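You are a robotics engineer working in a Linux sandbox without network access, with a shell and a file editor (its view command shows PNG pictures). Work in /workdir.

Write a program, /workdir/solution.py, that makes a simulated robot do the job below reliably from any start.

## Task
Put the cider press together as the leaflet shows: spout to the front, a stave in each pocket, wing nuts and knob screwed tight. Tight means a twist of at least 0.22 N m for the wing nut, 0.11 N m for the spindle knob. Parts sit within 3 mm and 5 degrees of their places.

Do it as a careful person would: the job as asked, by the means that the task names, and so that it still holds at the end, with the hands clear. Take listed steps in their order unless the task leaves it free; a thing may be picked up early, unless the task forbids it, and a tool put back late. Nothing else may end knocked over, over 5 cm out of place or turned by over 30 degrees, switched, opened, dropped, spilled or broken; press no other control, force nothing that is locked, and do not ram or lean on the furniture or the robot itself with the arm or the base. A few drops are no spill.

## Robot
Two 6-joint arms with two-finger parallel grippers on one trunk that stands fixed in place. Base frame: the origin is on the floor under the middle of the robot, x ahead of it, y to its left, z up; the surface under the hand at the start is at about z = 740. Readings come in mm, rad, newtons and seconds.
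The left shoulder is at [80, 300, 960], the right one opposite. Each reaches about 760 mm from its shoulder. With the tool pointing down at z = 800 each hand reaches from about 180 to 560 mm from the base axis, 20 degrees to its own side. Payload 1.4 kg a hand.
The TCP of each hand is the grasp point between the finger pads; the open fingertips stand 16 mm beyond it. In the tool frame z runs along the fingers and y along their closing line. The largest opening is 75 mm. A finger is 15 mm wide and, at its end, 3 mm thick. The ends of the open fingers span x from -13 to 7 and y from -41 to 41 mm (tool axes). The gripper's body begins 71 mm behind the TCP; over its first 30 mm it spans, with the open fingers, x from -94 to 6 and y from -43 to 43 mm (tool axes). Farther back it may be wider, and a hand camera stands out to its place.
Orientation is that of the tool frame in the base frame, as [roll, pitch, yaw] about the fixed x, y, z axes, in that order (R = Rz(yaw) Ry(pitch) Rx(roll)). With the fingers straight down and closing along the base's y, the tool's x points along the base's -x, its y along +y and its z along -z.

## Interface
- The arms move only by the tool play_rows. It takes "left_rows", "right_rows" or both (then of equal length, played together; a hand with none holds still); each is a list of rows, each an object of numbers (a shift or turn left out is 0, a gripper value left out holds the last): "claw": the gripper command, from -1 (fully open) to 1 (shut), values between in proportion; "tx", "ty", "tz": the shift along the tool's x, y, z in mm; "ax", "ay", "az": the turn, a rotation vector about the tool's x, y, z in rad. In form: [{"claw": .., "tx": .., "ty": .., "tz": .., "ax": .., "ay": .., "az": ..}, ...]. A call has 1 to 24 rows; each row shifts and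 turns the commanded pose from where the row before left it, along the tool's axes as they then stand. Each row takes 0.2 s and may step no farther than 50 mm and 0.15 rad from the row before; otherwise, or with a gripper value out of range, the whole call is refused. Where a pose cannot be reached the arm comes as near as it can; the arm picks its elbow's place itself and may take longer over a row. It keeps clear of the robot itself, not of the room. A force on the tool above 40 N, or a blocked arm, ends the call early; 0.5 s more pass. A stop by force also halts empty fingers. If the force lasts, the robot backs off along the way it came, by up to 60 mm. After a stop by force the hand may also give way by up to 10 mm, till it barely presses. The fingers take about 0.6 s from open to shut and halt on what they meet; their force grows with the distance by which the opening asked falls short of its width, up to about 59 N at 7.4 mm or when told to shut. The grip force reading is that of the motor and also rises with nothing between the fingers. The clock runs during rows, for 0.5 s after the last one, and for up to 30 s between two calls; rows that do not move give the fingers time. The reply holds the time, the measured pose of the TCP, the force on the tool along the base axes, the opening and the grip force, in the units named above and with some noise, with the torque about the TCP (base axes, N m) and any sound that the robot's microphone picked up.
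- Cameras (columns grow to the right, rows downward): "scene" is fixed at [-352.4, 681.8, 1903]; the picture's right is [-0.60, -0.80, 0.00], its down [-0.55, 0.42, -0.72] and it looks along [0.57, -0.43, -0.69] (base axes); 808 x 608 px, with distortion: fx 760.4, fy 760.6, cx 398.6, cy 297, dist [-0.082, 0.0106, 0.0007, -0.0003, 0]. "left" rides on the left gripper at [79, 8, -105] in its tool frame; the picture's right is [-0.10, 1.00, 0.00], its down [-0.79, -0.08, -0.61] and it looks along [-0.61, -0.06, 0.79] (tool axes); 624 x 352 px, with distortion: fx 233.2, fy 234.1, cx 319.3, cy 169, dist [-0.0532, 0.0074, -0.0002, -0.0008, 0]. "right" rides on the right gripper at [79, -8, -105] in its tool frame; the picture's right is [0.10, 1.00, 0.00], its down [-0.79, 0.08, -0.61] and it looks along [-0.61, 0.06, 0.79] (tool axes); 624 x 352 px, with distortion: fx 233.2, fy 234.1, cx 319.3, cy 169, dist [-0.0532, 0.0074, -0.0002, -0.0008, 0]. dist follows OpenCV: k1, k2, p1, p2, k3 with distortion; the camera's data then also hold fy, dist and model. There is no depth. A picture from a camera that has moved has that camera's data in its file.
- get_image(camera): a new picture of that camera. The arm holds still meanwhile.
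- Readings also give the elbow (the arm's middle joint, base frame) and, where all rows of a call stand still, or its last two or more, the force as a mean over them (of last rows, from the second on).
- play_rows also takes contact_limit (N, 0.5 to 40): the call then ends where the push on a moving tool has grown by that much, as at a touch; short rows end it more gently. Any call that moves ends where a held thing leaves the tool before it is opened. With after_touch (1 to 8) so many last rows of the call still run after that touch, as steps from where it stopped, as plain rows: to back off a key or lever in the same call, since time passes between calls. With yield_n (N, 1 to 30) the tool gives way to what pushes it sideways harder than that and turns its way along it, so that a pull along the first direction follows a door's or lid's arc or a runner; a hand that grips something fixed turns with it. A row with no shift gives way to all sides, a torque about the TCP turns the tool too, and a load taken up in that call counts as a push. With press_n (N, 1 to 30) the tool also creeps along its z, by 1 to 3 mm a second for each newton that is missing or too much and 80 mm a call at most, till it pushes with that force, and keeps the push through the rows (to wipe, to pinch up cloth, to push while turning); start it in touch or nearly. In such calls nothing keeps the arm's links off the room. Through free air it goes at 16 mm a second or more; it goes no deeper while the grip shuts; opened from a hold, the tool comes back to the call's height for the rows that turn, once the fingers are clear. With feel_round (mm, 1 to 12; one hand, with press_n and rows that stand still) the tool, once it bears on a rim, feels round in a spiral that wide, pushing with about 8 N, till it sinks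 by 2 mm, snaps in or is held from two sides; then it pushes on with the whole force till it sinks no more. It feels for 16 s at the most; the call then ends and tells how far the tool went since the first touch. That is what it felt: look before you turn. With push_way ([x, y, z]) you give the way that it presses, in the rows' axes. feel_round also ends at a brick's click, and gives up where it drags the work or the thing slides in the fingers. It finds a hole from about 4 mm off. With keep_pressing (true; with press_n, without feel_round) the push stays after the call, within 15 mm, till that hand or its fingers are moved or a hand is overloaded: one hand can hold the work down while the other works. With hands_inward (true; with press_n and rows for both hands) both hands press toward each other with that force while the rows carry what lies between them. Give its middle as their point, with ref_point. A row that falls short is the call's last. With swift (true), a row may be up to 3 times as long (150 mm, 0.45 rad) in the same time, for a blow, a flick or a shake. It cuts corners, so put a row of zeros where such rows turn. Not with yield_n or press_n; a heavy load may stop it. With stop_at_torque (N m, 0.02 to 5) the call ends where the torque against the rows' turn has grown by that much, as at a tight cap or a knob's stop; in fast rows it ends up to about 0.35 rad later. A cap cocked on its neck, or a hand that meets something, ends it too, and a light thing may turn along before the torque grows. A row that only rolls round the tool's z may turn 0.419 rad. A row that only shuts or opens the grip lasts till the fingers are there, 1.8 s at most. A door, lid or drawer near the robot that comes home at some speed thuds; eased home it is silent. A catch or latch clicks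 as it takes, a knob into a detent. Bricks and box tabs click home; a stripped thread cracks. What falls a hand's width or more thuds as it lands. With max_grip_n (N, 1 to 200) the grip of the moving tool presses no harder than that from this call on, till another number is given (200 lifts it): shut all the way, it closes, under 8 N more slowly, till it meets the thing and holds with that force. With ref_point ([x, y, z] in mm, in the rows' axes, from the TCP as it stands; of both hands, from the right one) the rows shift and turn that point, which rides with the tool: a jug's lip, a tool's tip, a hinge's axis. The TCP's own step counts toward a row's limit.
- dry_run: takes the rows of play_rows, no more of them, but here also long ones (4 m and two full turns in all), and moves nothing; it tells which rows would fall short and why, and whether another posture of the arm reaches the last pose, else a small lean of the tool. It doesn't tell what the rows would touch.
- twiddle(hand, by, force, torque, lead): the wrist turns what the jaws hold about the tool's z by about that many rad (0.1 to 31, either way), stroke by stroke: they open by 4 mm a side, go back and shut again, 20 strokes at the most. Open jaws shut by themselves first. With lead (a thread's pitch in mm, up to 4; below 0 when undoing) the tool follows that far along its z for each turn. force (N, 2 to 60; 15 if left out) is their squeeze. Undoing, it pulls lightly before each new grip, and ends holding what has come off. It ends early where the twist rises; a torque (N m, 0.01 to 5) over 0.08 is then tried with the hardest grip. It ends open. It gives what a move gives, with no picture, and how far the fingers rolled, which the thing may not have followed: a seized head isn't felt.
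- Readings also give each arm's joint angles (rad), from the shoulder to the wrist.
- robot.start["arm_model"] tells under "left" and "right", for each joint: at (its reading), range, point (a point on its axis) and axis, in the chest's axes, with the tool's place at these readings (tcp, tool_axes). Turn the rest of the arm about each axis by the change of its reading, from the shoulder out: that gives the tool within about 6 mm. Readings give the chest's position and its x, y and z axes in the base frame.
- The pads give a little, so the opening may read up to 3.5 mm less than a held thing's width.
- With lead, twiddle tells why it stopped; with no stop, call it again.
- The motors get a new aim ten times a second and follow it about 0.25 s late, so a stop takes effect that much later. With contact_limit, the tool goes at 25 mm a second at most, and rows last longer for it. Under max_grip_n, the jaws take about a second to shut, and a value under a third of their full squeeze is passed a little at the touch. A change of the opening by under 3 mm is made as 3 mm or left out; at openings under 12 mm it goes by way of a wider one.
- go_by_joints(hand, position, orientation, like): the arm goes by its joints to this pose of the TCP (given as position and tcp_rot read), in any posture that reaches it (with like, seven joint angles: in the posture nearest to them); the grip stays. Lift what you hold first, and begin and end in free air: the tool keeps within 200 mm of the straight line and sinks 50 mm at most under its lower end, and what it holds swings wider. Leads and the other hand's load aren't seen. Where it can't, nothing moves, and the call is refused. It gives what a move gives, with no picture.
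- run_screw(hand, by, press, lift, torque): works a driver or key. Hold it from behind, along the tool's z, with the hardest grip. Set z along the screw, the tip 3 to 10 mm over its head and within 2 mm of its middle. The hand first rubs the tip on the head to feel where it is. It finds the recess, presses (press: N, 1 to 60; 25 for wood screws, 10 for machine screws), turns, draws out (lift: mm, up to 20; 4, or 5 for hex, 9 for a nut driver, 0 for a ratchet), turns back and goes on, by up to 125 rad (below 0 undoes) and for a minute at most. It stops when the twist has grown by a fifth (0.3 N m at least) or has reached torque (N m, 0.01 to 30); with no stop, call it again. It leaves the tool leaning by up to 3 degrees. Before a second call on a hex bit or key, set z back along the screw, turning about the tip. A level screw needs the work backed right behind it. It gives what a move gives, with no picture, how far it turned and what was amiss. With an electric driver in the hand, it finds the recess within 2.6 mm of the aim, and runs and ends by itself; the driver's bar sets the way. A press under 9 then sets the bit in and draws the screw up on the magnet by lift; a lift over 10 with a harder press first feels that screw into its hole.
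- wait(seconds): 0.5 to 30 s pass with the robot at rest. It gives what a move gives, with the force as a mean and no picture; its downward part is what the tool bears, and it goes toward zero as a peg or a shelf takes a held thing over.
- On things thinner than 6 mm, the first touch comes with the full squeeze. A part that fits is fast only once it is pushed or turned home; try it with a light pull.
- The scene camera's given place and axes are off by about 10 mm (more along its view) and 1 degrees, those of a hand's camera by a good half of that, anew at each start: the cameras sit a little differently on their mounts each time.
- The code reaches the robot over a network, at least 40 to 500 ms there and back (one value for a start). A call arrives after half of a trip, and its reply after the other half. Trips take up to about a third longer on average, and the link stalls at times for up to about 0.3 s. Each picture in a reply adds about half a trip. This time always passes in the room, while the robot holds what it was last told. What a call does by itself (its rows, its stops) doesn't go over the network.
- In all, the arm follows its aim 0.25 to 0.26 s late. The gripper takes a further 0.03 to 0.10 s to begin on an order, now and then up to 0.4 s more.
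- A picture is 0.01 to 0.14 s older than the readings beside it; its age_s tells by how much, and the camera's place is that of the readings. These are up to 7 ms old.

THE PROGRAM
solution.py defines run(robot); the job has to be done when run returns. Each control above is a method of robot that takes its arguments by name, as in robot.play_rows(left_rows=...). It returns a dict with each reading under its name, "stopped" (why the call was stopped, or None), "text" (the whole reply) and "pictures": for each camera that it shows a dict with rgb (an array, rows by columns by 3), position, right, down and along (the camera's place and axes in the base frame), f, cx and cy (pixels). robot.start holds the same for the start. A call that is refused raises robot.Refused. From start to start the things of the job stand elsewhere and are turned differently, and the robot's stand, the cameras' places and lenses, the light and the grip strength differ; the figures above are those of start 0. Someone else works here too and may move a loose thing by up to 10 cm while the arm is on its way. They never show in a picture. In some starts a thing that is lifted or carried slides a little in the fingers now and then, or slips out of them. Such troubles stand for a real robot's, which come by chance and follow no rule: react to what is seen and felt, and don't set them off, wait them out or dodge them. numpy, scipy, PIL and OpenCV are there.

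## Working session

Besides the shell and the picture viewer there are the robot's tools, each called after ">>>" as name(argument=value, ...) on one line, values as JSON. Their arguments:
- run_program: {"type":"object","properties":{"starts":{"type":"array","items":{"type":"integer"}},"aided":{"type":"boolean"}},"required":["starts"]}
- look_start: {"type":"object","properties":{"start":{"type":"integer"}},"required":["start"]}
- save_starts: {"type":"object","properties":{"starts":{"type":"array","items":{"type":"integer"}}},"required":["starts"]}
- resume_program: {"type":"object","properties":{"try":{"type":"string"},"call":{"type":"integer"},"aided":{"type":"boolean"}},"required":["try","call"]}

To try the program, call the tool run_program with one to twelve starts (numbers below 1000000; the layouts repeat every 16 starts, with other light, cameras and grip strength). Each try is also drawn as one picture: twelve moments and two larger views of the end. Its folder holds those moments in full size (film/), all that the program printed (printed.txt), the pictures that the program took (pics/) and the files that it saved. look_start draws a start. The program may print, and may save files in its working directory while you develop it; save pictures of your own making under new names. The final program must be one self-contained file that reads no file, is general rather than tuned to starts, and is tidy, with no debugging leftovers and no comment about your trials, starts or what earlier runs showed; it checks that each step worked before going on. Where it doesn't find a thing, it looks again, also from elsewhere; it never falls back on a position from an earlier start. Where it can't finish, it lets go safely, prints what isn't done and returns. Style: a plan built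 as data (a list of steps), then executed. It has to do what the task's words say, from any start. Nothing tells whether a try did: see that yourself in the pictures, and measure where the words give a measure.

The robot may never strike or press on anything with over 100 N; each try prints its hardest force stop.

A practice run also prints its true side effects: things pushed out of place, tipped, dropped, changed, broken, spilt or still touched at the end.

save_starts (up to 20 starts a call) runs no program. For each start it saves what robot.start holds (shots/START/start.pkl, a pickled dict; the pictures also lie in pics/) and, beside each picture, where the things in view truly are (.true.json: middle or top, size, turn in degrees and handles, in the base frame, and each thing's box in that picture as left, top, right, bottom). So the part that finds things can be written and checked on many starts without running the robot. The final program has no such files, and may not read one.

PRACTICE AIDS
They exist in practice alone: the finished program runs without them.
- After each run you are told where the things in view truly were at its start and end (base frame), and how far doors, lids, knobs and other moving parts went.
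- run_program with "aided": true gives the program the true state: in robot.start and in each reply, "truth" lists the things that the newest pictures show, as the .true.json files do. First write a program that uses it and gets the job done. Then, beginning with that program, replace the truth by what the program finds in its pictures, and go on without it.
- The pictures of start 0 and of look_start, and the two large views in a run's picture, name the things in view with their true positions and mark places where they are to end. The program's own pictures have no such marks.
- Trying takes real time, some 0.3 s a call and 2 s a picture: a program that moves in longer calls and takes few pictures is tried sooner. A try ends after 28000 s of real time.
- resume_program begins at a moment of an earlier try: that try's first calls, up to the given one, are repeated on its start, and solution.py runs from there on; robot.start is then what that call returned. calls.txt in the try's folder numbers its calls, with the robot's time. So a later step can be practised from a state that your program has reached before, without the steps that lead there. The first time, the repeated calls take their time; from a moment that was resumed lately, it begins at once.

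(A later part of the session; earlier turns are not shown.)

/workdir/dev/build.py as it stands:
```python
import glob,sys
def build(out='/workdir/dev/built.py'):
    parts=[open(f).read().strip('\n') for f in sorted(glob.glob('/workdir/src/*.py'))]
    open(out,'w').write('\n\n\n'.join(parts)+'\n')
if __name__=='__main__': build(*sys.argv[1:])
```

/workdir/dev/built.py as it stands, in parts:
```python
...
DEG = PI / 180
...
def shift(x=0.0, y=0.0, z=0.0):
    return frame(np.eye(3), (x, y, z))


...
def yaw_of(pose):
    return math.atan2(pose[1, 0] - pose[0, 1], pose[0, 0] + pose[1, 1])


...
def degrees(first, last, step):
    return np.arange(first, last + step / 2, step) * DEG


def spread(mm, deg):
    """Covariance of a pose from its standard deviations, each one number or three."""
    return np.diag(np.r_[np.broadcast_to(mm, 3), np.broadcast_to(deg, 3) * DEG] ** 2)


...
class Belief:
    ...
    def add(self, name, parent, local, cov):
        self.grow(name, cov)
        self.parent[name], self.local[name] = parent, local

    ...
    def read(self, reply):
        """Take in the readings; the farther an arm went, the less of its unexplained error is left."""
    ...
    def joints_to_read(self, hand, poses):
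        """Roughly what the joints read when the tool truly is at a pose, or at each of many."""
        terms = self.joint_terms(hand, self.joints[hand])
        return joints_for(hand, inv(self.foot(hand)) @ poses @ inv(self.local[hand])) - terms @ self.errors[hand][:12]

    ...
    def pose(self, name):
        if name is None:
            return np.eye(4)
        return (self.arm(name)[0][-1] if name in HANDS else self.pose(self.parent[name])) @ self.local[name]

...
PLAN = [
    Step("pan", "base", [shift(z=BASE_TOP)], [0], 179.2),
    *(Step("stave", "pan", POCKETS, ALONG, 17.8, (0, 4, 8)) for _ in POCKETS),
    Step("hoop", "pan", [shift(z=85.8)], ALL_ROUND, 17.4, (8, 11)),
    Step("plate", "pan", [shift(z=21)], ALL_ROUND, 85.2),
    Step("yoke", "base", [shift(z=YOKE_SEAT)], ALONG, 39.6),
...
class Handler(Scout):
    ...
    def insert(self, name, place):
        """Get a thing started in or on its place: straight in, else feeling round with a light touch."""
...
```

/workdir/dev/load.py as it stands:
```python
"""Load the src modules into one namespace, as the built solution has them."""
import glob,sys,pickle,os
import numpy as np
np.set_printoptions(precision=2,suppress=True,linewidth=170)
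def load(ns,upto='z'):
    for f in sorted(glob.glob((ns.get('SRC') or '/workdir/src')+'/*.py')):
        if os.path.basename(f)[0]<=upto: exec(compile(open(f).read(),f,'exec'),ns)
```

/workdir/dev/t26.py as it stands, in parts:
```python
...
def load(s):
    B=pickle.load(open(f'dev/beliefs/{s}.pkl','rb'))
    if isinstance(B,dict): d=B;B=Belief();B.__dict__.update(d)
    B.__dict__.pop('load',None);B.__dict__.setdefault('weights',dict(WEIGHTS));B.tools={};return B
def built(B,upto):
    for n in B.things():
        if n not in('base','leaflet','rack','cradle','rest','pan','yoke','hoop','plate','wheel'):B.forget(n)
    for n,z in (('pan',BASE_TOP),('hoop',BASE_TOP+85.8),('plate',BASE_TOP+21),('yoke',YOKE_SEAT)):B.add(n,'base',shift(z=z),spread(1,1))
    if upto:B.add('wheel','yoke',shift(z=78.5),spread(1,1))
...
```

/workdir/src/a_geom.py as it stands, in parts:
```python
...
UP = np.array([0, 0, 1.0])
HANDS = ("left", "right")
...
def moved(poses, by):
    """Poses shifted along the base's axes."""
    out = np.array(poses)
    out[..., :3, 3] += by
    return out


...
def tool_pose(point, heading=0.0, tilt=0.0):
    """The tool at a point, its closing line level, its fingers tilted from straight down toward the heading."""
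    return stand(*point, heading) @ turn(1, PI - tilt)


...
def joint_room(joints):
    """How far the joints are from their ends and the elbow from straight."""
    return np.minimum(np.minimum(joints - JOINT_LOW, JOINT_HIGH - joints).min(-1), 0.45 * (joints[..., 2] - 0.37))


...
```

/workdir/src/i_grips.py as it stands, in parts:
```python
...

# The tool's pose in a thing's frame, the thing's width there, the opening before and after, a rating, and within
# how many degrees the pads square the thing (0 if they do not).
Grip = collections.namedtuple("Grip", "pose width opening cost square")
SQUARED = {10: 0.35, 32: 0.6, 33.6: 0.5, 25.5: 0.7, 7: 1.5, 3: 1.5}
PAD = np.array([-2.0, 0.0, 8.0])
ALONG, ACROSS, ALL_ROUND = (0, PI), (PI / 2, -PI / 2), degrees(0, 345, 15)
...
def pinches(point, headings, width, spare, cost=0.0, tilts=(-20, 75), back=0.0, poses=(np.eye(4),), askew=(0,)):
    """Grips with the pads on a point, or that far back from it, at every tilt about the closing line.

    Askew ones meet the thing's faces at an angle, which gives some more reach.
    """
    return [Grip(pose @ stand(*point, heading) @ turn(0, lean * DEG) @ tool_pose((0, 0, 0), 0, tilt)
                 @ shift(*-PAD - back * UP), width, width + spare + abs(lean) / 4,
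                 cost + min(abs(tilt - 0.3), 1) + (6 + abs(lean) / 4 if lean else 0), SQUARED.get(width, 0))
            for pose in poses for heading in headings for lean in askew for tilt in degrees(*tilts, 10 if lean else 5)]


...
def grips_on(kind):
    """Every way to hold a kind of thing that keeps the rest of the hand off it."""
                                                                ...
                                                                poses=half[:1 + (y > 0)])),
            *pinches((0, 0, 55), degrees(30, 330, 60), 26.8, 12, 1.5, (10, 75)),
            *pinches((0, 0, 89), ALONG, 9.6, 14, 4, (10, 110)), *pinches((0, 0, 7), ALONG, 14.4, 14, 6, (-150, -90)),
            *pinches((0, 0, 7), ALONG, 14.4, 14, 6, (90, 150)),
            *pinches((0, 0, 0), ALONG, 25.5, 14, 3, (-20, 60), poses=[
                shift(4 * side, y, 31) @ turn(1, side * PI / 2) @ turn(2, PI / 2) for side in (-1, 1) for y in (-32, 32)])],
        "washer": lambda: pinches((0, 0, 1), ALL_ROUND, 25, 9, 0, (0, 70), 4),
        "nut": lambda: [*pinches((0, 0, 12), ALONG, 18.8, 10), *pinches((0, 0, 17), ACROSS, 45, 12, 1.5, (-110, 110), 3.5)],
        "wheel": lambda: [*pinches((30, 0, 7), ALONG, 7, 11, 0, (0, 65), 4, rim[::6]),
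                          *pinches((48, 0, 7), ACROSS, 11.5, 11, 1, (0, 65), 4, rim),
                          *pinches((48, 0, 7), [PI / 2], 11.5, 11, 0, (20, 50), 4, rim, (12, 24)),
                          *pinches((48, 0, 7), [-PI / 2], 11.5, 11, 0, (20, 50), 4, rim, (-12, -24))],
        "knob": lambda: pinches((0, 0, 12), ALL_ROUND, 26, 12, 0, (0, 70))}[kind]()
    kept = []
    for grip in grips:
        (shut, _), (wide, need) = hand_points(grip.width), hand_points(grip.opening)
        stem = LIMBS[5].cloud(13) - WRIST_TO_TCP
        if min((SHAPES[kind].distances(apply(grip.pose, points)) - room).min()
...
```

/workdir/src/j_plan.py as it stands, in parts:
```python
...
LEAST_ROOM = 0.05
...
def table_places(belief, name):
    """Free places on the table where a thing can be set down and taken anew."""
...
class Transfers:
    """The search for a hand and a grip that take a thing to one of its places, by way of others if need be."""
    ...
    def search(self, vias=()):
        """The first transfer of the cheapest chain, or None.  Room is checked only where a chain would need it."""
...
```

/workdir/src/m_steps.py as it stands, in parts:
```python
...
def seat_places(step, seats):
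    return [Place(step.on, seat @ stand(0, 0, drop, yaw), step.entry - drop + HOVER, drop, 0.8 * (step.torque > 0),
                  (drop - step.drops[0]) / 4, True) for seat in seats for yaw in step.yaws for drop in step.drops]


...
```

```bash
cd /workdir; cat src/j_plan.py src/k_paths.py src/n_look.py
```

```text
# ---------------------------------------------------------------- planning transfers

# Where a thing is let go: on what, its pose there, the height from which it comes straight down to that pose,
# how far it then still falls, how far it must be turnable in the grip, a rating, and whether that is its seat.
Place = collections.namedtuple("Place", "parent pose rise drop twist cost final", defaults=(0.0, 0.0, 0.0, False))
Transfer = collections.namedtuple("Transfer", "hand grip place cost")
LEAST_ROOM = 0.05
BACK_OFF = 50.0
REGRASP_COST = 9.0
# How things may be set down on the table on their way, besides upright.
LYING = {"nut": shift(0, 5, 9.4) @ turn(0, PI / 2), "yoke": shift(-31, 0, 17) @ turn(1, PI / 2),
         "stave": shift(-50, 0, 5) @ turn(1, PI / 2)}


def table_places(belief, name):
    """Free places on the table where a thing can be set down and taken anew."""
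    shape, room = shape_of(name), Room(belief, "left", [name], False)
    (front, back), (right, left) = belief.table
    rests = [np.eye(4)] if kind_of(name) != "stave" else []
    if kind_of(name) in LYING and lean_of(belief.pose(name)) > 0.7:
        rests.append(LYING[kind_of(name)])
    spots = np.array([(x, y, TABLE) for x in np.arange(front + 60, min(back - 60, 700), 35)
                      for y in np.arange(max(right + 80, -520), min(left - 80, 520), 35)])
    room.items = room.items[4:]
    free = room.distances(spots[:, None] + [(r * math.cos(a), r * math.sin(a), 10) for a in degrees(0, 330, 30)
                                            for r in (0, 0.5 * shape.radius, 0.6 * shape.radius + 30)]).min(1)
    worth = np.where(free > 5, free - 0.1 * np.abs(spots[:, 0] - 380), -np.inf)
    places = []
    for _ in range(12):
        spot = spots[worth.argmax()]
        worth[np.linalg.norm(spots - spot, axis=1) < 110] = -np.inf
        for rest, yaw in itertools.product(rests, degrees(0, 340, 20)):
            pose = stand(*spot, yaw) @ rest
            points = apply(pose, shape.cloud(12))
            clear = room.distances(points).min()
            if clear > 15 and points[:, 0].min() > front + 15:
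                far = length(spot - belief.pose(name)[:3, 3])
                places.append(Place(None, pose, 25.0, cost=(FAR - clear) / 12 + far / 400))
    return places


class Transfers:
    """The search for a hand and a grip that take a thing to one of its places, by way of others if need be."""

    def __init__(self, belief, name, goals, rise, more=(), barred=(), held=None):
        self.belief, self.name, self.goals, self.held = belief, name, list(goals), held
        self.grips = list(grips_on(kind_of(name)))
        self.rooms = [Room(belief, hand, [name], False, more) for hand in HANDS]
        self.places, self.barred = [Place(None, belief.pose(name), rise)], barred

    def stations(self, places, grips):
        """The tool's poses at places with grips (arrays that broadcast): shut on the thing, and open."""
        rise, twist = (np.array([getattr(p, field) for p in places.flat]).reshape(places.shape)
                       for field in ("rise", "twist"))
        poses = np.array([(self.belief.pose(p.parent) @ p.pose) for p in places.flat]).reshape(places.shape + (4, 4))
        tools = poses @ grips
        shut = [tools, moved(tools, rise[..., None] * UP), moved(tools, rise[..., None] * UP / 2)]
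        if twist.any():
            tools = poses @ turn(2, -twist) @ grips
            shut.append(tools)
        return poses, shut, [moved(tools, far * way_out(tools)) for far in (BACK_OFF, 0, 10, 25)]

    def rough_costs(self, places):
        """The cost of each hand and grip at each place, from reach alone."""
        grips, costs = np.array([g.pose for g in self.grips]), []
        for place in places:
            _, shut, wide = self.stations(as_array([place]), grips)
            tools = np.array(shut[:2] + shut[3:] + wide[:1])
            camera = apply(shut[0], np.array([(98.0, 0, -90)]))[:, 0]
            low = (camera[:, 2] < TABLE) & (camera[:, 0] > self.belief.table[0, 0])
            room = np.array([joint_room(self.belief.joints_to_read(hand, tools)).min(0) for hand in HANDS])
            costs.append(np.where((room > LEAST_ROOM) & ~low, 4 * np.maximum(1 - room / 0.3, 0) ** 2 + place.cost
                                  + [g.cost / 2 + 0.05 for g in self.grips], np.inf).ravel())
        return np.array(costs).reshape(len(places), 2 * len(grips))

    def clearances(self, rows, columns):
        """The room that a hand and grip (by column) have at a place (by row), coming and going."""
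        out = np.zeros(len(rows))
        for side, room in enumerate(self.rooms):
            own = np.flatnonzero(columns // len(self.grips) == side)
            if len(own):
                grips = [self.grips[k % len(self.grips)] for k in columns[own]]
                poses, shut, wide = self.stations(as_array(self.places)[rows[own]], np.array([g.pose for g in grips]))
                width, opening = np.array([(g.width, g.opening) for g in grips]).T
                points, need = hand_points(opening)
                near = apply(np.linalg.inv(poses) @ np.array(wide[2:]), points)
                past = shape_of(self.name).distances(near.reshape(-1, 3)).reshape(near.shape[:-1]) - need
                out[own] = np.min([room.clearance(np.array(shut), width).min(0), 3 * past.min((0, 2)),
                                   room.clearance(np.array(wide), opening).min(0)], 0)
        return out

    def search(self, vias=()):
        """The first transfer of the cheapest chain, or None.  Room is checked only where a chain would need it."""
        holder = self.belief.parent[self.name]
        if holder in HANDS:
            self.grips = self.grips * bool(vias) + [self.held._replace(pose=inv(self.belief.local[self.name]))]
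        self.places = self.places[:1] + self.goals + list(vias)
        costs, rows = self.rough_costs(self.places), np.arange(len(self.places))
        costs[1 + len(self.goals):] += REGRASP_COST / 2
        checked, goals = np.isinf(costs), (rows > 0) & (rows <= len(self.goals))
        if holder in HANDS:
            costs[0], checked[0] = np.inf, True
            costs[0, (HANDS.index(holder) + 1) * len(self.grips) - 1] = 0.1
        for hand, pose in self.barred:
            gaps = np.array([gap(pose, grip.pose) for grip in self.grips])
            costs[0].reshape(2, -1)[HANDS.index(hand), (gaps < (12, 0.15)).all(1)] += 5
        for attempt in range(150):
            weights = costs + 0.1 * attempt * ~checked
            (come, come_grips), (go, go_grips) = chain_costs(weights, rows == 0), chain_costs(weights, goals)
            if np.isinf(go[0]):
                return None
            chain, row = [], 0
            while not goals[row]:
                column = (weights[row] + go_grips).argmin()
                chain += [(row, column), ((weights[:, column] + go).argmin(), column)]
                row = chain[-1][0]
            if all(checked[entry] for entry in chain):
                side, k = divmod(chain[0][1], len(self.grips))
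                return Transfer(HANDS[side], self.grips[k], self.places[chain[1][0]], go[0])
            through = weights + np.minimum(come[:, None] + go_grips, go[:, None] + come_grips)
            through[checked] = np.inf
            picks = {entry for entry in chain if not checked[entry]}
            for part in (rows[:1], rows[goals], rows[1 + len(self.goals):]):
                flat = through[part].ravel()
                near = np.flatnonzero(flat < go[0] + 3)
                picks |= {(part[k // costs.shape[1]], k % costs.shape[1]) for k in near[np.argsort(flat[near])[:40]]}
            entries = tuple(np.array(list(picks)).T)
            clear = np.maximum(self.clearances(*entries), 1e-9)
            costs[entries] += np.where(clear > 1e-9, 4 / (1 + clear) + 1.5 * np.maximum(1 - clear / 10, 0), np.inf)
            checked[entries] = True
        return None


def chain_costs(weights, ends):
    """The cheapest chain of places (rows) and grips (columns) from each place and each grip to one of the ends."""
    places = np.where(ends, 0.0, np.inf)
    for _ in range(4):
        grips = (weights + places[:, None]).min(0)
        places = np.minimum(places, (weights + grips).min(1))
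    return places, grips


def as_array(items):
    out = np.empty(len(items), object)
    for k, item in enumerate(items):
        out[k] = item
    return out
# ---------------------------------------------------------------- planning paths and views

REST = {hand: np.array([12 * SIDE[hand], -22, 100, 70, 0, 0]) * DEG for hand in HANDS}
PATH_ROOM = 18.0


def held_points(belief, hand):
    held = [apply(belief.local[name], shape_of(name).cloud(10)) for name in belief.children(hand)]
    return held[0] if held else None


def joint_line(hand, start, end, step):
    """Joint angles from one posture to another, so close that no piece of the hand moves farther than the step."""
    ends = apply(links(hand, np.linspace(start, end, 7))[-1], np.array([(0, 0, 60.0), (150, 0, -100), (-150, 0, -100)]))
    count = np.linalg.norm(np.diff(ends, axis=0), axis=2).max() * 6 / step
    return np.linspace(start, end, max(math.ceil(count), 1) + 1)


def find_path(belief, hand, goal, opening, other_arm=True):
    """Postures (as read) through which the arm gets to a goal posture with room to spare, or None."""
    room, held, start = Room(belief, hand, (), other_arm), held_points(belief, hand), belief.joints[hand]

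    def tools_at(joints):
        return belief.links_at(hand, joints)[-1] @ belief.local[hand]

    ends = tools_at(np.array([start, goal]))
    tight = room.clearance(ends, opening, held)
    if tight[1] < -1.5:
        return None

    def free(joints):
        tools = tools_at(joints)
        away = np.linalg.norm(tools[:, None, :3, 3] - ends[:, :3, 3], axis=2)
        need = np.minimum((np.minimum(tight, 6) - 2 + 0.2 * away).min(1), PATH_ROOM)
        return room.clearance(tools, opening, held) > need

    nodes = [REST[hand]]
    for joints, tool in zip((start, goal), ends):
        near = [moved(tool, far * way) for far in (45, 100, 170) for way in (UP, way_out(tool), -tool[:3, 2])]
        near += [moved(tool, (45 * math.cos(a), 45 * math.sin(a), 15)) for a in degrees(0, 300, 60)]
        near = belief.joints_to_read(hand, np.array(near)) + joints - belief.joints_to_read(hand, tool)
        tucked = [np.r_[q[0], REST[hand][1:4] * part + q[1:4] * (1 - part), q[4:]]
                  for q in (joints, near[3]) for part in (0.35, 0.7, 1)]
        nodes += [*near, *tucked]
    random = np.random.default_rng(0)
    for extra in (0, 60):
        pool = np.array(nodes)
        pool = np.r_[pool, pool[random.integers(len(pool), size=extra)] + random.normal(0, 0.25, (extra, 6))]
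        pool = pool[joint_room(pool) > 0.02]
        pool = np.r_[[start, goal], pool[free(pool)]]
        lengths = np.linalg.norm((pool[:, None] - pool) * (1, 1, 0.8, 0.5, 0.4, 0.25), axis=2) + 0.05
        good = set()
        for _ in range(150):
            far, before = dijkstra(lengths, False, 0, True)
            if np.isinf(far[1]):
                break
            chain = [1]
            while chain[-1]:
                chain.append(before[chain[-1]])
            for a, b in zip(chain, chain[1:]):
                if (a, b) not in good and not free(joint_line(hand, pool[a], pool[b], 14)).all():
                    lengths[a, b] = lengths[b, a] = np.inf
                    break
                good.add((a, b))
            else:
                return pool[chain[::-1]]
    return None


def view_worth(camera, points, blockers, unlike):
    """How well a camera sees the points: from near, from the side, and not as another camera does."""
    seen = apply(inv(camera), points)
    shown = (np.abs(seen[:, :2]) < seen[:, 2:] * (1.1, 0.65)).all(1)
    for shape, pose in blockers:
        back = inv(pose)
        shown[shown] = ~shape.hides(apply(back, camera[:3, 3]), apply(back, points[shown]))
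    sight = points.mean(0) - camera[:3, 3]
    askew = 1.0 if unlike is None else 0.35 + length(np.cross(unit(sight * (1, 1, 0)), unit(unlike * (1, 1, 0))))
    return shown.mean() * 200 / length(sight) * askew * (0.6 + length(unit(sight)[:2]))


def find_views(belief, hand, points, unlike=None, keep_off=()):
    """Postures from which a hand's camera sees some points, the best first; None stands for staying put."""
    middle, mount = points.mean(0), belief.local[hand + " camera"]
    room = Room(belief, hand, (), True, keep_off)
    tools = []
    for heading, tilt, far, aside in itertools.product(degrees(-120, 120, 20), degrees(-30, 75, 15), (190, 250, 330),
                                                       (-0.5, 0, 0.5)):
        tool = tool_pose((0, 0, 0), heading, tilt)
        tools.append(moved(tool, middle - apply(tool @ mount, far * unit(np.array([aside, -0.33, 1])))))
    tools = np.array(tools)
    tools = tools[joint_room(belief.joints_to_read(hand, tools)) > 0.1]
    hopes = np.array([view_worth(tool @ mount, middle[None], (), unlike) for tool in tools])
    tools = tools[np.argsort(-hopes * np.random.default_rng(0).uniform(0.6, 1, len(hopes)))[:260]]
    tools = np.r_[[belief.pose(hand)], tools]
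    clear = room.clearance(tools, FULL_OPENING) > PATH_ROOM + 4
    blockers = [(shape_of(name), belief.pose(name)) for name in belief.things()
                if length(belief.pose(name)[:3, 3] - middle) < shape_of(name).radius + 200]
    blockers += arm_shapes(belief.arm(OTHER[hand])[0], belief.opening[OTHER[hand]])
    rated = []
    for k in np.flatnonzero(clear)[:45]:
        worth = view_worth(tools[k] @ mount, points, blockers + [(gripper_shape(round(FULL_OPENING), 2.0), tools[k])], unlike)
        rated.append((worth * (1 if k else 1.25), belief.joints_to_read(hand, tools[k]) if k else None))
    return [joints for worth, joints in sorted(rated, key=lambda item: -item[0]) if worth > 0]
# ---------------------------------------------------------------- getting about and looking

SOUGHT = ("leaflet", "pan", "wheel", "base", "rack", "plate", "hoop", "yoke", "cradle", "rest", *NUTS, "knob")
# Postures that leave the scene camera a free view, and poses (of the left hand) that overlook the table.
PARKED = {hand: np.array([85 * SIDE[hand], -15, 125, 65, 0, 0]) * DEG for hand in HANDS}
LOOKOUTS = (((330, 370, 1020), 15, 15), ((340, 250, 1080), -15, 22), ((340, 150, 1010), -35, 12))


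def lookout(hand, point, heading, tilt):
    return joints_for(hand, tool_pose(np.multiply(point, (1, SIDE[hand], 1)), heading * SIDE[hand] * DEG, tilt * DEG))


class Scout(Arms):
    """Arms that find their way and look at things."""

    def travel(self, hand, joints, opening=None):
        """Go to a posture by a free path; the other arm makes way if it must."""
        wide = self.belief.opening[hand] if opening is None else opening
        path = find_path(self.belief, hand, joints, wide)
        if path is None and find_path(self.belief, hand, joints, wide, False) is not None:
            self.retire(OTHER[hand])
            path = find_path(self.belief, hand, joints, wide)
        if path is None:
            raise Mishap(f"the {hand} arm finds no free path")
        if not self.follow(hand, path[1:], opening):
            raise Mishap(f"the {hand} arm was stopped on its way: {self.reply['stopped']}")

    def retire(self, hand):
        path = find_path(self.belief, hand, REST[hand], self.belief.opening[hand])
        if path is not None and length(self.belief.joints[hand] - REST[hand]) > 0.1:
            self.follow(hand, path[1:])

    def make_way(self, hand, tools, opening):
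        """Send the other arm to rest if it stands near any of the poses that this hand is to take."""
        room = Room(self.belief, hand)
        room.items = room.items[-1 - len(LIMBS):]
        if room.clearance(np.array(tools), opening, held_points(self.belief, hand)).min() < PATH_ROOM:
            self.retire(OTHER[hand])

    def look(self, camera, *wanted, most=3):
        view = self.view(camera)
        view.correct(wanted, most=most)
        return view

    def survey(self):
        """Learn the cameras' mounts, the table and where every thing is."""
        for hand in HANDS:
            View(self.belief, hand, self.reply["pictures"][hand]).fit_mount(hand)
        for hand in HANDS:
            self.follow(hand, [np.r_[self.belief.joints[hand][0], REST[hand][1:]], PARKED[hand]])
        scene = self.view("scene")
        scene.find_table()
        self.seek_missing(scene)
        for pose in LOOKOUTS:
            for hand in HANDS:
                self.follow(hand, [lookout(hand, *pose)])
                self.seek_missing(self.look(hand, most=8))
        scene = self.look("scene", most=8)
        self.seek_missing(scene)

    def seek_missing(self, view):
        for name in SOUGHT:
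            if name not in self.belief.local:
                view.seek(name)

    def observe(self, hand, points, wanted, keep_off=()):
        """Look at some points with the free hand, from the side of where the working hand sees them."""
        sight = points.mean(0) - self.belief.pose(OTHER[hand] + " camera")[:3, 3]
        for joints in find_views(self.belief, hand, points, sight, keep_off)[:4]:
            path = () if joints is None else find_path(self.belief, hand, joints, FULL_OPENING)
            if path is not None:
                if len(path):
                    self.follow(hand, path[1:], FULL_OPENING)
                return self.look(hand, *wanted)
        return None
```

```bash
cd /workdir; sed -n 60,198p src/d_vision.py; cat dev/t18.py; sed -n 1,25p dev/t26.py
```

```text
    def __init__(self, picture, shape, pose, others=(), spacing=3.0):
        eye = inv(pose)[:3, 3]
        shown, outward = shape.outline(eye)
        ends = shape.points[shape.edges[shown]]
        seen = apply(pose, ends)
        size = np.linalg.norm(np.diff(picture.project(seen), axis=1)[:, 0], axis=1) / spacing
        count = np.clip(np.ceil(size), 1, 150).astype(int)
        edge = np.repeat(np.arange(len(shown)), count)
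        part = (np.arange(len(edge)) - np.repeat(np.cumsum(count) - count, count) + 0.5) / count[edge]
        points = ends[edge, 0] + part[:, None] * (ends[edge, 1] - ends[edge, 0])
        weight = np.minimum(size / count, 1)[edge]
        self.whole = weight.sum()
        seen = apply(pose, points)
        keep = np.flatnonzero(picture.shows(picture.project(seen)) & (seen[:, 2] > 20))
        keep = keep[~shape.hides(eye, points[keep])]
        self.unhidden = weight[keep].sum()
        for other, other_pose in others:
            back = inv(other_pose)
            keep = keep[~other.hides(back[:3, 3], apply(back, seen[keep]))]
        self.picture, self.edge, self.part = picture, shown[edge[keep]], part[keep]
        self.points, self.weight = points[keep], weight[keep]
        pixels = self.pixels(pose)
        along = unit(self.pixels(pose, 0.1 * unit(ends[:, 1] - ends[:, 0])[edge[keep]]) - pixels)
        self.normal = along[:, ::-1] * (1, -1)
        outward = outward[edge[keep]]
        self.rim = outward.any(1)
        self.normal[((self.pixels(pose, 0.1 * outward) - pixels) * self.normal).sum(1) < 0] *= -1

    def pixels(self, pose, offset=0.0):
        return self.picture.project(apply(pose, self.points + offset))

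    def across(self, pose):
        """Where each point falls, measured across its edge."""
        return (self.pixels(pose) * self.normal).sum(1)

    def motion(self, pose):
        """How each point's pixel moves with the shape's pose (n by 2 by 6)."""
        here = self.pixels(pose)
        by_shift = np.stack([self.pixels(pose, 0.01 * e) - here for e in np.eye(3)], 2) / 0.01
        return np.concatenate([by_shift, np.cross(self.points[:, None], by_shift)], 2)

    def slopes(self, pose):
        """The part of that motion which goes across each edge (n by 6)."""
        return (self.motion(pose) * self.normal[..., None]).sum(1)

    def strengths(self, pose, offsets):
        """How strong an edge of the right direction the picture has at each offset across each point."""
        spots = self.pixels(pose)[:, None] + offsets[:, None] * self.normal[:, None]
        along = self.normal[:, None, ::-1] * (1, -1)
        gx, gy = (sum(sample(s, spots + k * along) for k in (-1, 0, 1)) / 3 for s in self.picture.slopes)
        nx, ny = self.normal[:, 0, None, None], self.normal[:, 1, None, None]
        return np.linalg.norm(gx * nx + gy * ny, axis=2) - 0.5 * np.linalg.norm(gy * nx - gx * ny, axis=2)

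    def candidates(self, pose, reach, most=4):
        """The clearest edges of the picture within reach of each point: their places across and their worth."""
        offsets = np.arange(-math.ceil(reach) - 0.5, math.ceil(reach) + 0.6, 0.5)
        strength = self.strengths(pose, offsets)
        before, here, after = strength[:, :-2], strength[:, 1:-1], strength[:, 2:]
        peaks = np.where((here >= before) & (here > after) & (here > 2.0), here, 0)
        rows, best = np.arange(len(peaks))[:, None], np.argsort(-peaks, 1)[:, :most]
        fine = 0.25 * (after - before) / np.maximum(2 * here - before - after, 1e-6)
        peaks = peaks[rows, best]
        worth = np.sqrt(peaks / np.maximum(peaks[:, :1], 1e-6)) * np.minimum(peaks / 7, 1)
        return self.across(pose)[:, None] + offsets[1:-1][best] + np.clip(fine[rows, best], -0.3, 0.3), worth


class Fit:
    """A shape's pose fitted to one picture's edges, starting from a belief (pose and covariance)."""

    def __init__(self, picture, shape, prior, cov, others=(), start=None, reach=None):
        self.pose, self.prior = prior if start is None else start, prior
        self.info, self.support, self.seen, self.score = np.zeros((6, 6)), 0.0, 0.0, 0.0
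        stiffness = np.linalg.inv(cov + spread(0.02, 0.01))
        for last in (False, True):
            self.contour = contour = Contour(picture, shape, self.pose, others)
            self.seen = contour.weight.sum()
            if self.seen < 6:
                self.score = 0.0
                return
            slopes = contour.slopes(self.pose)
            doubt = np.sqrt(((slopes @ cov) * slopes).sum(1).mean())
            wide = 1.0 if last else min(max(doubt, 0.8), reach or 4.0)
            places, worth = contour.candidates(self.pose, 2.5 * wide + 1)
            weight = contour.weight / (0.35 ** 2 * (1 + self.seen / 60))
            slopes, fatter = np.c_[slopes, -1.0 * contour.rim], 0.0
            for width in np.geomspace(wide, 0.6, 5 if last else 8):
                miss = places + fatter * contour.rim[:, None] - contour.across(self.pose)[:, None]
                like = worth * np.exp(-0.5 * (miss / width) ** 2)
                share = like / (like.sum(1, keepdims=True) + 0.15) * weight[:, None]
                info = slopes.T @ (slopes * share.sum(1)[:, None])
                pull = slopes.T @ (share * miss).sum(1)
                info[6, 6] += 1 / 0.2 ** 2
                pull[6] -= fatter / 0.2 ** 2
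                total = info.copy()
                total[:6, :6] += stiffness
                pull[:6] -= stiffness @ six_of(inv(prior) @ self.pose)
                change = np.linalg.solve(total, pull)
                self.pose, fatter = self.pose @ step_of(change[:6]), fatter + change[6]
        self.info = info[:6, :6] - np.outer(info[:6, 6], info[:6, 6]) / info[6, 6]
        self.offset = six_of(inv(prior) @ self.pose)
        self.surprise = self.offset @ stiffness @ self.offset
        self.hits = (worth * np.exp(-0.5 * (miss / 0.8) ** 2)).max(1)
        self.support = self.hits @ contour.weight / self.seen
        self.score = (self.hits - 0.25) @ contour.weight / math.sqrt(1 + self.seen / 60) - 0.25 * self.surprise


def best_fit(picture, shape, prior, cov, others=(), tries=2400, keep=4):
    """The best fit; where the belief is loose, starts are drawn from it and narrowed down from coarse to fine."""
    best = Fit(picture, shape, prior, cov, others)
    contour = Contour(picture, shape, prior, others, 5.0)
    if len(contour.points) < 4:
        return best
    values, vectors = np.linalg.eigh(cov)
    root, random = vectors * np.sqrt(np.maximum(values, 0)), np.random.default_rng(0)
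    some = random.permutation(len(contour.points))[:220]
    motion, pixels, weight = contour.motion(prior)[some] @ root, contour.pixels(prior)[some], contour.weight[some]
    direction = np.rint(np.arctan2(*contour.normal[some].T[::-1]) * 8 / PI).astype(int) % 8
    values, vectors = np.linalg.eigh(np.einsum("nia,nib->ab", motion, motion) / (2 * len(some)))
    doubts = np.sqrt(np.maximum(values, 1e-6))
    if doubts[-1] < 1.0:
        return best
    draws, width = np.zeros((1, 6)), 1.3 * doubts[-1]
    while width > 0.5:
        fresh = random.normal(size=(tries, 6)) * np.minimum(width / doubts, 1.3 if len(draws) == 1 else 0.5)
        draws = np.r_[draws, draws[np.arange(tries) % len(draws)] + fresh]
        spots = np.rint(pixels + np.tensordot(draws @ vectors.T, motion, (1, 2))).astype(int)
        columns, rows = np.clip(spots, 0, picture.size - 1).T
        level = int(np.clip(math.log2(width / 1.4), 0, 3))
        rating = weight @ (picture.edges(level)[direction[:, None], rows, columns] * picture.shows(spots).T)
        rating = rating / max(rating.max(), 1e-6) - 0.004 * (draws ** 2).sum(1)
        chosen = []
        for _ in range(min(int(6 * width) + keep, 60)):
            chosen.append(rating.argmax())
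            rating[np.linalg.norm((draws - draws[chosen[-1]]) * doubts, axis=1) < max(width / 3, 1.2)] = -np.inf
        draws, width = draws[chosen], width / 2
    for draw in draws[:keep]:
        fit = Fit(picture, shape, prior, cov, others, prior @ step_of(root @ vectors @ draw), 1.5)
        best = fit if fit.score > best.score else best
    return best
import sys,time;sys.path.insert(0,'/workdir/dev')
from load import *;load(globals(),'m')
cv2.setNumThreads(1)
def belief(s):
    B=Belief();B.__dict__.update(pickle.load(open(f'/workdir/dev/beliefs/{s}.pkl','rb')));return B
def desc(B,n,t):
    T=B.pose(n)@t.grip.pose;P=B.pose(t.place.parent)@t.place.pose@t.grip.pose
    ti=lambda T:round(math.degrees(math.acos(min(1,-T[2,2]))))
    return f"{t.hand[0]}w{t.grip.width:.0f}t{ti(T)}/{ti(P)}c{t.cost:.0f}"+(f"d{t.place.drop}" if t.place.drop and 'stave' in n else '')+('' if t.place.final else '>')
def do(B,n,goals,direct=True):
    out=''
    for leg in range(5):
        rise=28 if 'stave' in n else 20
        t=Transfers(B,n,goals,rise).search()
        if t is None or t.cost>14: t=Transfers(B,n,goals,rise).search(table_places(B,n)) or t
        if t is None: return out+'FAIL',None
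        out+=desc(B,n,t);B.parent[n]=t.place.parent;B.local[n]=t.place.pose@shift(z=-t.place.drop)
        if any(t.place is g for g in goals):return out,t
    return out+'LOOP',None
if __name__=='__main__':
  for s in map(int,sys.argv[1:]):
    B=belief(s);t0=time.time();out=f'{s}:';free={};done=[]
    pan=apply(B.pose('base')@shift(z=30),SHAPES['pan'].cloud())
    if SHAPES['yoke'].distances(apply(inv(B.pose('yoke')),pan)).min()<15:
        out+=' aside '+do(B,'yoke',[p._replace(cost=p.cost+3*abs(p.pose[0,1])+5*lean_of(p.pose)) for p in table_places(B,'yoke')])[0]
    for st in PLAN:
        seats=free.setdefault(st.name,list(st.seats))
        n=sorted([n for n in B.things() if kind_of(n)==st.name and n not in done],key=lambda n:B.pose(n)[0,3])[0]
        use=seats
        if st.name=='stave':
            if len(seats)==9:
                seats[:]=pocket_order(B,n,st)
            use=seats[:1]
        o,t=do(B,n,seat_places(st,use));out+=f' {n[:2] if st.name!="stave" else ""} '+o;done.append(n)
        if t is None:B.parent[n]=st.on;B.local[n]=use[0]
        seats.pop(int(np.argmin([length(p[:3,3]-B.local[n][:3,3]) for p in seats])))
    print(out,'%.0fs'%(time.time()-t0),flush=True)
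import sys;sys.path.insert(0,'dev')
from built import *
import pickle
np.set_printoptions(precision=0,suppress=True,linewidth=190)
def load(s):
    B=pickle.load(open(f'dev/beliefs/{s}.pkl','rb'))
    if isinstance(B,dict): d=B;B=Belief();B.__dict__.update(d)
    B.__dict__.pop('load',None);B.__dict__.setdefault('weights',dict(WEIGHTS));B.tools={};return B
def built(B,upto):
    for n in B.things():
        if n not in('base','leaflet','rack','cradle','rest','pan','yoke','hoop','plate','wheel'):B.forget(n)
    for n,z in (('pan',BASE_TOP),('hoop',BASE_TOP+85.8),('plate',BASE_TOP+21),('yoke',YOKE_SEAT)):B.add(n,'base',shift(z=z),spread(1,1))
    if upto:B.add('wheel','yoke',shift(z=78.5),spread(1,1))
if __name__=='__main__':
  for s in range(16):
    B=load(s);out=[]
    for lab,loc,w in (('L',shift(0,102,203+12),56),('R',shift(0,-102,203+12),56),('K',shift(0,0,YOKE_SEAT+91.5+12),36)):
        built(B,lab=='K');best=[]
        for h in HANDS:
            room=Room(B,h,(),False);a=degrees(-180,175,5);res=[]
            for tilt in range(0,75,10):
                T=np.array([B.pose('base')@loc@tool_pose((0,0,0),x,tilt*DEG)@shift(*-PAD) for x in a])
                ok=(joint_room(B.joints_to_read(h,T))>.05)&(joint_room(B.joints_to_read(h,moved(T,10*UP)))>.05)
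                if ok.any():ok[ok]=room.clearance(T[ok],w)>1
                r=max(len(x) for x in ''.join('x' if o else ' ' for o in np.r_[ok,ok]).split(' '));res.append(max(r-1,0)*5)
```

```bash
cd /workdir; python - <<'E'
import re
p='src/i_grips.py';s=open(p).read()
s=s.replace('''# The tool's pose in a thing's frame, the thing's width there, the opening before and after, a rating, and within
# how many degrees the pads square the thing (0 if they do not).
Grip = collections.namedtuple("Grip", "pose width opening cost square")''','''# The tool's pose in a thing's frame, the thing's width there, the opening before and after, a rating, within how
# many degrees the pads square the thing (0 if they do not), and whether it stays level so that it can be seated.
Grip = collections.namedtuple("Grip", "pose width opening cost square firm", defaults=(True,))''')
s=s.replace('''+ (6 + abs(lean) / 4 if lean else 0), SQUARED.get(width, 0))
''','''+ (6 + abs(lean) / 4 if lean else 0), SQUARED.get(width, 0),
                 not lean and width not in ROLLING)
''')
s=s.replace('''PAD = np.array''','''ROLLING = (11.5,)
PAD = np.array''')
s=s.replace('''[*pinches((30, 0, 7), ALONG, 7, 11, 0, (0, 65), 4, rim[::6]),
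''','''[*(grip for r in (23, 28, 33) for grip in pinches((r, 0, 7), ALONG, 7, 11, (r - 23) / 8, (0, 65), 4, rim[::6])),
''')
open(p,'w').write(s)
p='src/j_plan.py';s=open(p).read()
s=s.replace('''            costs.append(np.where((room > LEAST_ROOM) & ~low, 4''','''            fit = (room > LEAST_ROOM) & ~low & np.array([g.firm or not place.final for g in self.grips])
            costs.append(np.where(fit, 4''')
open(p,'w').write(s)
E
python dev/build.py; cat > dev/t27.py <<'E'
import sys;sys.path.insert(0,'dev')
from t26 import *
import time
cv2.setNumThreads(1)
def desc(B,n,t):
    T=B.pose(n)@t.grip.pose;P=B.pose(t.place.parent)@t.place.pose@t.grip.pose
    ti=lambda T:round(math.degrees(math.acos(min(1,-T[2,2]))))
    return f"{t.hand[0]}w{t.grip.width:.0f}t{ti(T)}/{ti(P)}c{t.cost:.0f}"+(f"d{t.place.drop}" if t.place.drop and 'stave' in n else '')+('' if t.place.final else '>')
def do(B,n,goals):
    out=''
    for leg in range(5):
        rise=28 if 'stave' in n else 20
        t=Transfers(B,n,goals,rise).search()
        if t is None or t.cost>14: t=Transfers(B,n,goals,rise).search(table_places(B,n)) or t
        if t is None: return out+'FAIL',None
        out+=desc(B,n,t);B.parent[n]=t.place.parent;B.local[n]=t.place.pose@shift(z=-t.place.drop)
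        if any(t.place is g for g in goals):return out,t
    return out+'LOOP',None
if __name__=='__main__':
  print([(round(g.pose[0,3]),round(math.degrees(math.asin(g.pose[0,2])))) for g in grips_on('wheel') if g.firm and abs(g.pose[1,3])<1 and g.pose[0,3]>0])
  for s in range(16):
    B=load(s);w=B.pose('wheel');k=B.pose('knob') if 'knob' in B.local else None;built(B,False)
    t0=time.time();o=do(B,'wheel',seat_places(PLAN[17],PLAN[17].seats))[0]
    if k is not None:
        B.add('knob',None,k,spread(1,1));o+='  knob '+do(B,'knob',seat_places(PLAN[18],PLAN[18].seats))[0]
    print(s,w[:2,3],round(yaw_of(w)/DEG),o,'%.0fs'%(time.time()-t0),flush=True)
E
python dev/t27.py
```

```text
[(21, 0), (20, 5), (19, 10), (18, 15), (27, -10), (28, -15), (29, -20), (30, -25), (31, -30), (32, -35), (32, -40), (33, -45), (33, -50), (26, 0), (25, 5), (24, 10), (23, 15), (22, 20), (21, 25), (20, 30), (19, 35), (19, 40), (30, 0), (31, -5), (32, -10), (33, -15), (34, -20), (35, -25), (36, -30), (27, 20), (26, 25), (25, 30), (24, 35), (24, 40), (23, 45), (23, 50), (22, 55)]
0 [ 547. -216.] 2 rw7t30/30c7  knob rw26t40/40c4 1s
1 [ 572. -253.] 20 rw7t30/30c7  knob rw26t35/35c4 1s
2 [ 626. -198.] 29 rw12t0/0c26>lw7t30/30c9  knob rw26t45/45c4 3s
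3 [ 614. -254.] 17 rw12t0/0c24>rw7t30/30c8  knob rw26t40/40c4 4s
4 [ 660. -253.] 95 rw7t20/20c27>rw7t30/30c9  knob rw26t45/45c4 3s
5 [ 732. -150.] 28 FAIL  knob rw26t45/45c21>lw26t55/55c4 3s
6 [ 617. -120.] 90 rw12t0/0c25>lw7t30/30c6  knob lw26t35/35c4 2s
7 [554. -47.] 3 rw12t0/0c21>lw7t20/20c5  knob rw26t45/45c7 4s
8 [ 612. -142.] 61 rw12t0/0c24>lw7t30/30c6  knob rw26t0/0c19>lw26t45/45c4 5s
9 [ 652. -204.] 1 FAIL  knob rw26t45/45c5 3s
10 [ 547. -226.] 74 rw7t0/0c21>rw7t30/30c7  knob rw26t40/40c4 5s
11 [ 551. -260.] -1 rw7t0/0c22>rw7t30/30c7  knob rw26t40/40c4 5s
12 [ 590. -205.] 7 rw7t15/15c24>lw7t30/30c7  knob rw26t45/45c5 3s
13 [ 647. -183.] -3 FAIL  knob rw26t45/45c21>lw26t50/50c4 10s
14 [555. -85.] -1 rw7t0/0c21>lw7t25/25c6  knob rw26t0/0c18>lw26t45/45c4 6s
15 [ 646. -288.] 1 rw7t30/30c9  knob rw26t45/45c4 0s
```

```bash
cd /workdir; cat > dev/t28.py <<'E'
import sys;sys.path.insert(0,'dev')
from t26 import *
for s in (4,5,9,13):
    B=load(s);built(B,False);W=B.pose('yoke')@shift(z=78.5+7)
    print(s,B.pose('base')[:2,3],round(yaw_of(B.pose('base'))/DEG,1))
    for h in HANDS:
        print(h,'heading',list(range(-90,91,15)))
        for tilt in range(20,95,10):
            T=np.array([W@tool_pose((0,0,0),x*DEG,tilt*DEG)@shift(*-PAD) for x in range(-90,91,15)])
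            print('  ',tilt,100*np.minimum(joint_room(B.joints_to_read(h,T)),joint_room(B.joints_to_read(h,moved(T,33*UP)))))
E
python dev/t28.py; sed -n 95,201p src/a_geom.py
```

```text
4 [545. -51.] -0.1
left heading [-90, -75, -60, -45, -30, -15, 0, 15, 30, 45, 60, 75, 90]
   20 [-13.  -6.  -6.  -6.  -6.  -6.  -6. -10. -18. -26. -35. -43. -50.]
   30 [ -6.  -6.  -6.  -6.  -6.  -6.  -6.  -6. -12. -25. -39. -50. -60.]
   40 [ -6.  -6.  -6.  -6.  -6.  -6.  -6.  -6.  -7. -26. -44. -60. -72.]
   50 [ -6.  -6.  18.  25.  26.  21.   3.  -6.  -6. -27. -52. -72. -85.]
   60 [ -6.  25.  37.  42.  43.  39.  29.   1.  -6. -30. -64. -86. -99.]
   70 [  18.   39.   49.   54.   55.   51.   43.   27.   -6.  -39.  -83. -105. -115.]
   80 [  30.   50.   58.   63.   63.   60.   53.   40.   -1.  -62. -112. -127. -133.]
   90 [  25.   55.   64.   63.   63.   66.   59.   44.   16. -143. -150. -150. -150.]
right heading [-90, -75, -60, -45, -30, -15, 0, 15, 30, 45, 60, 75, 90]
   20 [-44. -37. -29. -20. -12.  -6.  -6.  -6.  -6.  -6.  -6.  -8. -15.]
   30 [-53. -43. -31. -18.  -6.  -6.  -6.  -6.  -2.  -6.  -6.  -6.  -9.]
   40 [-64. -51. -34. -16.  -6.  11.  24.  30.  31.  29.  21.   1.  -6.]
   50 [-77. -62. -40. -14.   8.  31.  41.  46.  47.  45.  38.  26.  -6.]
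   60 [-91. -76. -50. -13.  25.  44.  53.  58.  59.  57.  51.  39.  14.]
   70 [-108.  -95.  -68.  -13.   37.   54.   63.   68.   69.   67.   61.   50.   28.]
   80 [-127. -119.  -99.  -19.   32.   59.   72.   76.   77.   75.   70.   42.   17.]
   90 [-146. -146. -147. -139.   24.   54.   49.   45.   44.   45.   50.   37.    8.]
5 [595.  97.] -0.1
left heading [-90, -75, -60, -45, -30, -15, 0, 15, 30, 45, 60, 75, 90]
   20 [-23. -15.  -9.  -6.  -6.  -6.  -6.  -7. -13. -20. -29. -37. -45.]
   30 [-19.  -7.  -6.  -6.  -6.  -6.  -6.  -6.  -6. -15. -28. -41. -53.]
   40 [-16.  -6.  -6.  -6.  10.  11.   3.  -6.  -6. -10. -29. -47. -63.]
   50 [-12.  -6.  15.  29.  34.  35.  31.  21.  -6.  -6. -30. -56. -74.]
   60 [ -7.   9.  34.  44.  49.  49.  46.  38.  21.  -6. -35. -68. -89.]
   70 [  -6.   29.   46.   55.   60.   60.   57.   50.   36.   -6.  -44.  -87. -108.]
   80 [  -6.   30.   56.   64.   68.   69.   66.   59.   48.   20.  -70. -116. -129.]
   90 [  -4.   24.   55.   62.   59.   58.   61.   65.   42.   14. -152. -153. -153.]
right heading [-90, -75, -60, -45, -30, -15, 0, 15, 30, 45, 60, 75, 90]
   20 [-48. -41. -33. -24. -16.  -8.  -6.  -6.  -6.  -6.  -6.  -6.  -9.]
   30 [-59. -49. -37. -24. -10.  -6.  -6.  -6.  -6.  -6.  -6.  -6.  -6.]
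   40 [-71. -59. -43. -24.  -6.  -6.  -6.  -6.  -6.  -6.  -6.  -6.  -6.]
   50 [-85. -71. -51. -25.  -6.  -6.  -6.  -6.  -6.  -6.  -6.  -6.  -6.]
   60 [-100.  -86.  -63.  -28.   -6.   -6.   -6.   -6.    1.   -2.   -6.   -6.   -6.]
   70 [-116. -105.  -82.  -35.   -6.   -6.   -6.   23.   29.   29.   21.   -6.   -6.]
   80 [-134. -128. -112.  -57.   -6.   -6.   25.   37.   42.   41.   35.   22.   -6.]
   90 [-153. -152. -152. -146.   -6.   15.   35.   44.   49.   49.   43.   32.   10.]
9 [539.   1.] -0.4
left heading [-90, -75, -60, -45, -30, -15, 0, 15, 30, 45, 60, 75, 90]
   20 [-12.  -6.  -6.  -6.  -6.  -6.  -6.  -8. -15. -23. -31. -39. -47.]
   30 [ -6.  -6.  -6.  -6.  -6.  -6.  -6.  -6.  -9. -21. -35. -46. -56.]
   40 [ -6.  -6.   1.  14.  16.  12.  -6.  -6.  -6. -21. -39. -55. -68.]
   50 [ -6.  16.  30.  36.  38.  35.  27.   6.  -6. -21. -47. -67. -80.]
   60 [  6.  34.  45.  50.  52.  49.  42.  28.  -6. -23. -58. -81. -95.]
   70 [  27.   47.   56.   61.   63.   60.   54.   41.   12.  -29.  -77. -100. -111.]
   80 [  31.   57.   65.   70.   71.   69.   63.   46.   21.  -48. -106. -122. -128.]
   90 [  25.   55.   57.   53.   53.   55.   61.   41.   12. -137. -146. -147. -147.]
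right heading [-90, -75, -60, -45, -30, -15, 0, 15, 30, 45, 60, 75, 90]
   20 [-45. -38. -30. -22. -14.  -6.  -6.  -6.  -6.  -6.  -6.  -6. -11.]
   30 [-55. -45. -33. -20.  -8.  -6.  -6.  -6.  -6.  -6.  -6.  -6.  -6.]
   40 [-66. -54. -38. -20.  -6.  -6.  -6.  13.  18.  16.   4.  -6.  -6.]
   50 [-79. -65. -46. -20.  -6.   7.  28.  36.  38.  37.  31.  17.  -6.]
   60 [-94. -80. -57. -22.  -6.  29.  43.  50.  52.  51.  46.  35.   8.]
   70 [-110.  -98.  -75.  -28.   13.   42.   54.   61.   63.   62.   57.   47.   28.]
   80 [-127. -120. -104.  -47.   20.   45.   63.   69.   71.   70.   66.   57.   32.]
   90 [-145. -145. -144. -133.   11.   40.   60.   54.   51.   51.   55.   56.   26.]
13 [543.  57.] 0.5
left heading [-90, -75, -60, -45, -30, -15, 0, 15, 30, 45, 60, 75, 90]
   20 [-15.  -8.  -7.  -7.  -7.  -7.  -7.  -7. -13. -21. -29. -37. -45.]
   30 [ -9.  -7.  -7.  -7.   2.  -3.  -7.  -7.  -7. -18. -31. -43. -54.]
   40 [ -7.   5.  22.  29.  31.  30.  24.  11.  -7. -16. -35. -51. -64.]
   50 [ -7.  27.  39.  45.  47.  46.  41.  30.   7. -15. -41. -62. -77.]
   60 [ 17.  40.  51.  57.  59.  58.  53.  43.  24. -15. -51. -76. -91.]
   70 [  30.   51.   61.   67.   69.   68.   63.   54.   36.  -16.  -68.  -95. -108.]
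   80 [  22.   48.   70.   75.   77.   76.   71.   53.   26.  -23.  -98. -118. -126.]
   90 [  14.   43.   48.   44.   43.   45.   49.   48.   18. -121. -144. -145. -145.]
right heading [-90, -75, -60, -45, -30, -15, 0, 15, 30, 45, 60, 75, 90]
   20 [-50. -43. -35. -26. -18. -11.  -6.  -6.  -6.  -6.  -6.  -6. -12.]
   30 [-61. -51. -39. -26. -13.  -6.  -6.  -6.  -6.  -6.  -6.  -6.  -6.]
   40 [-72. -61. -45. -26.  -7.  -6.  -6.  -6.  -6.  -6.  -6.  -6.  -6.]
   50 [-86. -73. -53. -28.  -6.  -6.  -6.  18.  24.  23.  15.  -6.  -6.]
   60 [-100.  -88.  -66.  -32.   -6.   -6.   27.   37.   41.   41.   35.   23.   -6.]
   70 [-116. -106.  -85.  -41.   -6.   24.   41.   50.   53.   53.   48.   38.   16.]
   80 [-134. -128. -114.  -66.   -6.   38.   51.   59.   62.   62.   57.   49.   34.]
   90 [-151. -151. -151. -149.    8.   37.   58.   65.   64.   64.   63.   56.   33.]
    return length(six[:3]), length(six[3:])


def line(a, b, far, angle):
    """Poses after a on the straight way to b, no farther apart than that."""
    count = max(math.ceil(max(np.divide(gap(a, b), (far, angle)))), 1)
    return np.array([blend(a, b, (k + 1) / count) for k in range(count)])


def length(vector):
    return float(np.linalg.norm(vector))


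def unit(vectors):
    return vectors / np.maximum(np.linalg.norm(vectors, axis=-1, keepdims=True), 1e-9)


def wrap(angle, period=2 * PI):
    return (angle + period / 2) % period - period / 2


def yaw_of(pose):
    return math.atan2(pose[1, 0] - pose[0, 1], pose[0, 0] + pose[1, 1])


def lean_of(pose):
    return math.acos(min(1.0, max(-1.0, pose[2, 2])))


def degrees(first, last, step):
    return np.arange(first, last + step / 2, step) * DEG


def spread(mm, deg):
    """Covariance of a pose from its standard deviations, each one number or three."""
    return np.diag(np.r_[np.broadcast_to(mm, 3), np.broadcast_to(deg, 3) * DEG] ** 2)


def tool_pose(point, heading=0.0, tilt=0.0):
    """The tool at a point, its closing line level, its fingers tilted from straight down toward the heading."""
    return stand(*point, heading) @ turn(1, PI - tilt)


# ---------------------------------------------------------------- the arms

JOINT_LOW = np.array([-2.58, -1.536, 0.035, -1.536, -1.536, -2.059])
JOINT_HIGH = np.array([2.58, 2.059, 3.054, 1.536, 1.536, 2.059])
JOINT_AXES = (2, 1, 1, 1, 0, 2)
JOINT_STEPS = (shift(), shift(20), shift(0, 0, 264), shift(-60, 0, 245), shift(0, 0, 74.05), shift())
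WRIST_TO_TCP = np.array([44, 0, 166.3])
FOREARM, FOREARM_BEND = math.hypot(60, 245), math.atan2(60, 245)


def shoulder(hand):
    return np.array([60.0, 300.0 * SIDE[hand], 960.0])


def tool_read(reply, hand):
    return frame(Rotation.from_euler("xyz", reply[hand + "_tcp_rot"]).as_matrix(), reply[hand + "_position"])


def links(hand, joints):
    """The frames of the six links and of the tool."""
    pose, out = shift(*shoulder(hand)), []
    for k, (axis, step) in enumerate(zip(JOINT_AXES, JOINT_STEPS)):
        pose = pose @ step @ turn(axis, joints[..., k])
        out.append(pose)
    return out + [pose @ shift(*WRIST_TO_TCP)]


def joints_for(hand, poses):
    """The joint angles that put the tool at a pose, or at each of many; too far off, the elbow comes out straight."""
    x, y, z = np.moveaxis(poses[..., :3, 3] - poses[..., :3, :3] @ WRIST_TO_TCP - shoulder(hand), -1, 0)
    swing = np.arctan2(y, x)
    rot = turn(2, -swing) @ poses
    pitch = (np.arctan2(rot[..., 0, 2], rot[..., 2, 2]) + 0.5) % (2 * PI) - 0.5
    out, up = np.hypot(x, y) - 20 - 74.05 * np.sin(pitch), z - 74.05 * np.cos(pitch)
    bend = np.arccos(np.clip((out * out + up * up - 264 ** 2 - FOREARM ** 2) / (2 * 264 * FOREARM), -1, 1))
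    lift = np.arctan2(out, up) - np.arctan2(FOREARM * np.sin(bend), 264 + FOREARM * np.cos(bend))
    elbow = bend + FOREARM_BEND
    return np.stack([swing, lift, elbow, pitch - lift - elbow, np.arcsin(np.clip(-rot[..., 1, 2], -1, 1)),
                     np.arctan2(rot[..., 1, 0], rot[..., 1, 1])], -1)


def joint_room(joints):
    """How far the joints are from their ends and the elbow from straight."""
    return np.minimum(np.minimum(joints - JOINT_LOW, JOINT_HIGH - joints).min(-1), 0.45 * (joints[..., 2] - 0.37))


def lengthwise(joints):
    """The part of a shift (3 by 3) that an arm cannot take up because it is nearly straight."""
    bend = joints[2] - FOREARM_BEND
    along = (turn(2, joints[0]) @ turn(1, joints[1] + bend / 2))[:3, 2]
    return np.outer(along, along) / (1 + (bend / 0.17) ** 2)


def joint_twists(frames):
    """The twist, in the base frame, that each joint gives the tool (6 by 6)."""
    axes = np.array([f[:3, axis] for f, axis in zip(frames, JOINT_AXES)])
    return np.c_[np.cross([f[:3, 3] for f in frames[:6]], axes), axes].T


def joint_torques(frames, point, force):
    """The torques (N m) that a force at a point of the tool's frame puts on the joints."""
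    point = frames[-1][..., :3, :3] @ point + frames[-1][..., :3, 3]
    return np.stack([(np.cross(point - f[..., :3, 3], force) * f[..., :3, axis]).sum(-1)
                     for f, axis in zip(frames, JOINT_AXES)], -1) / 1000
```

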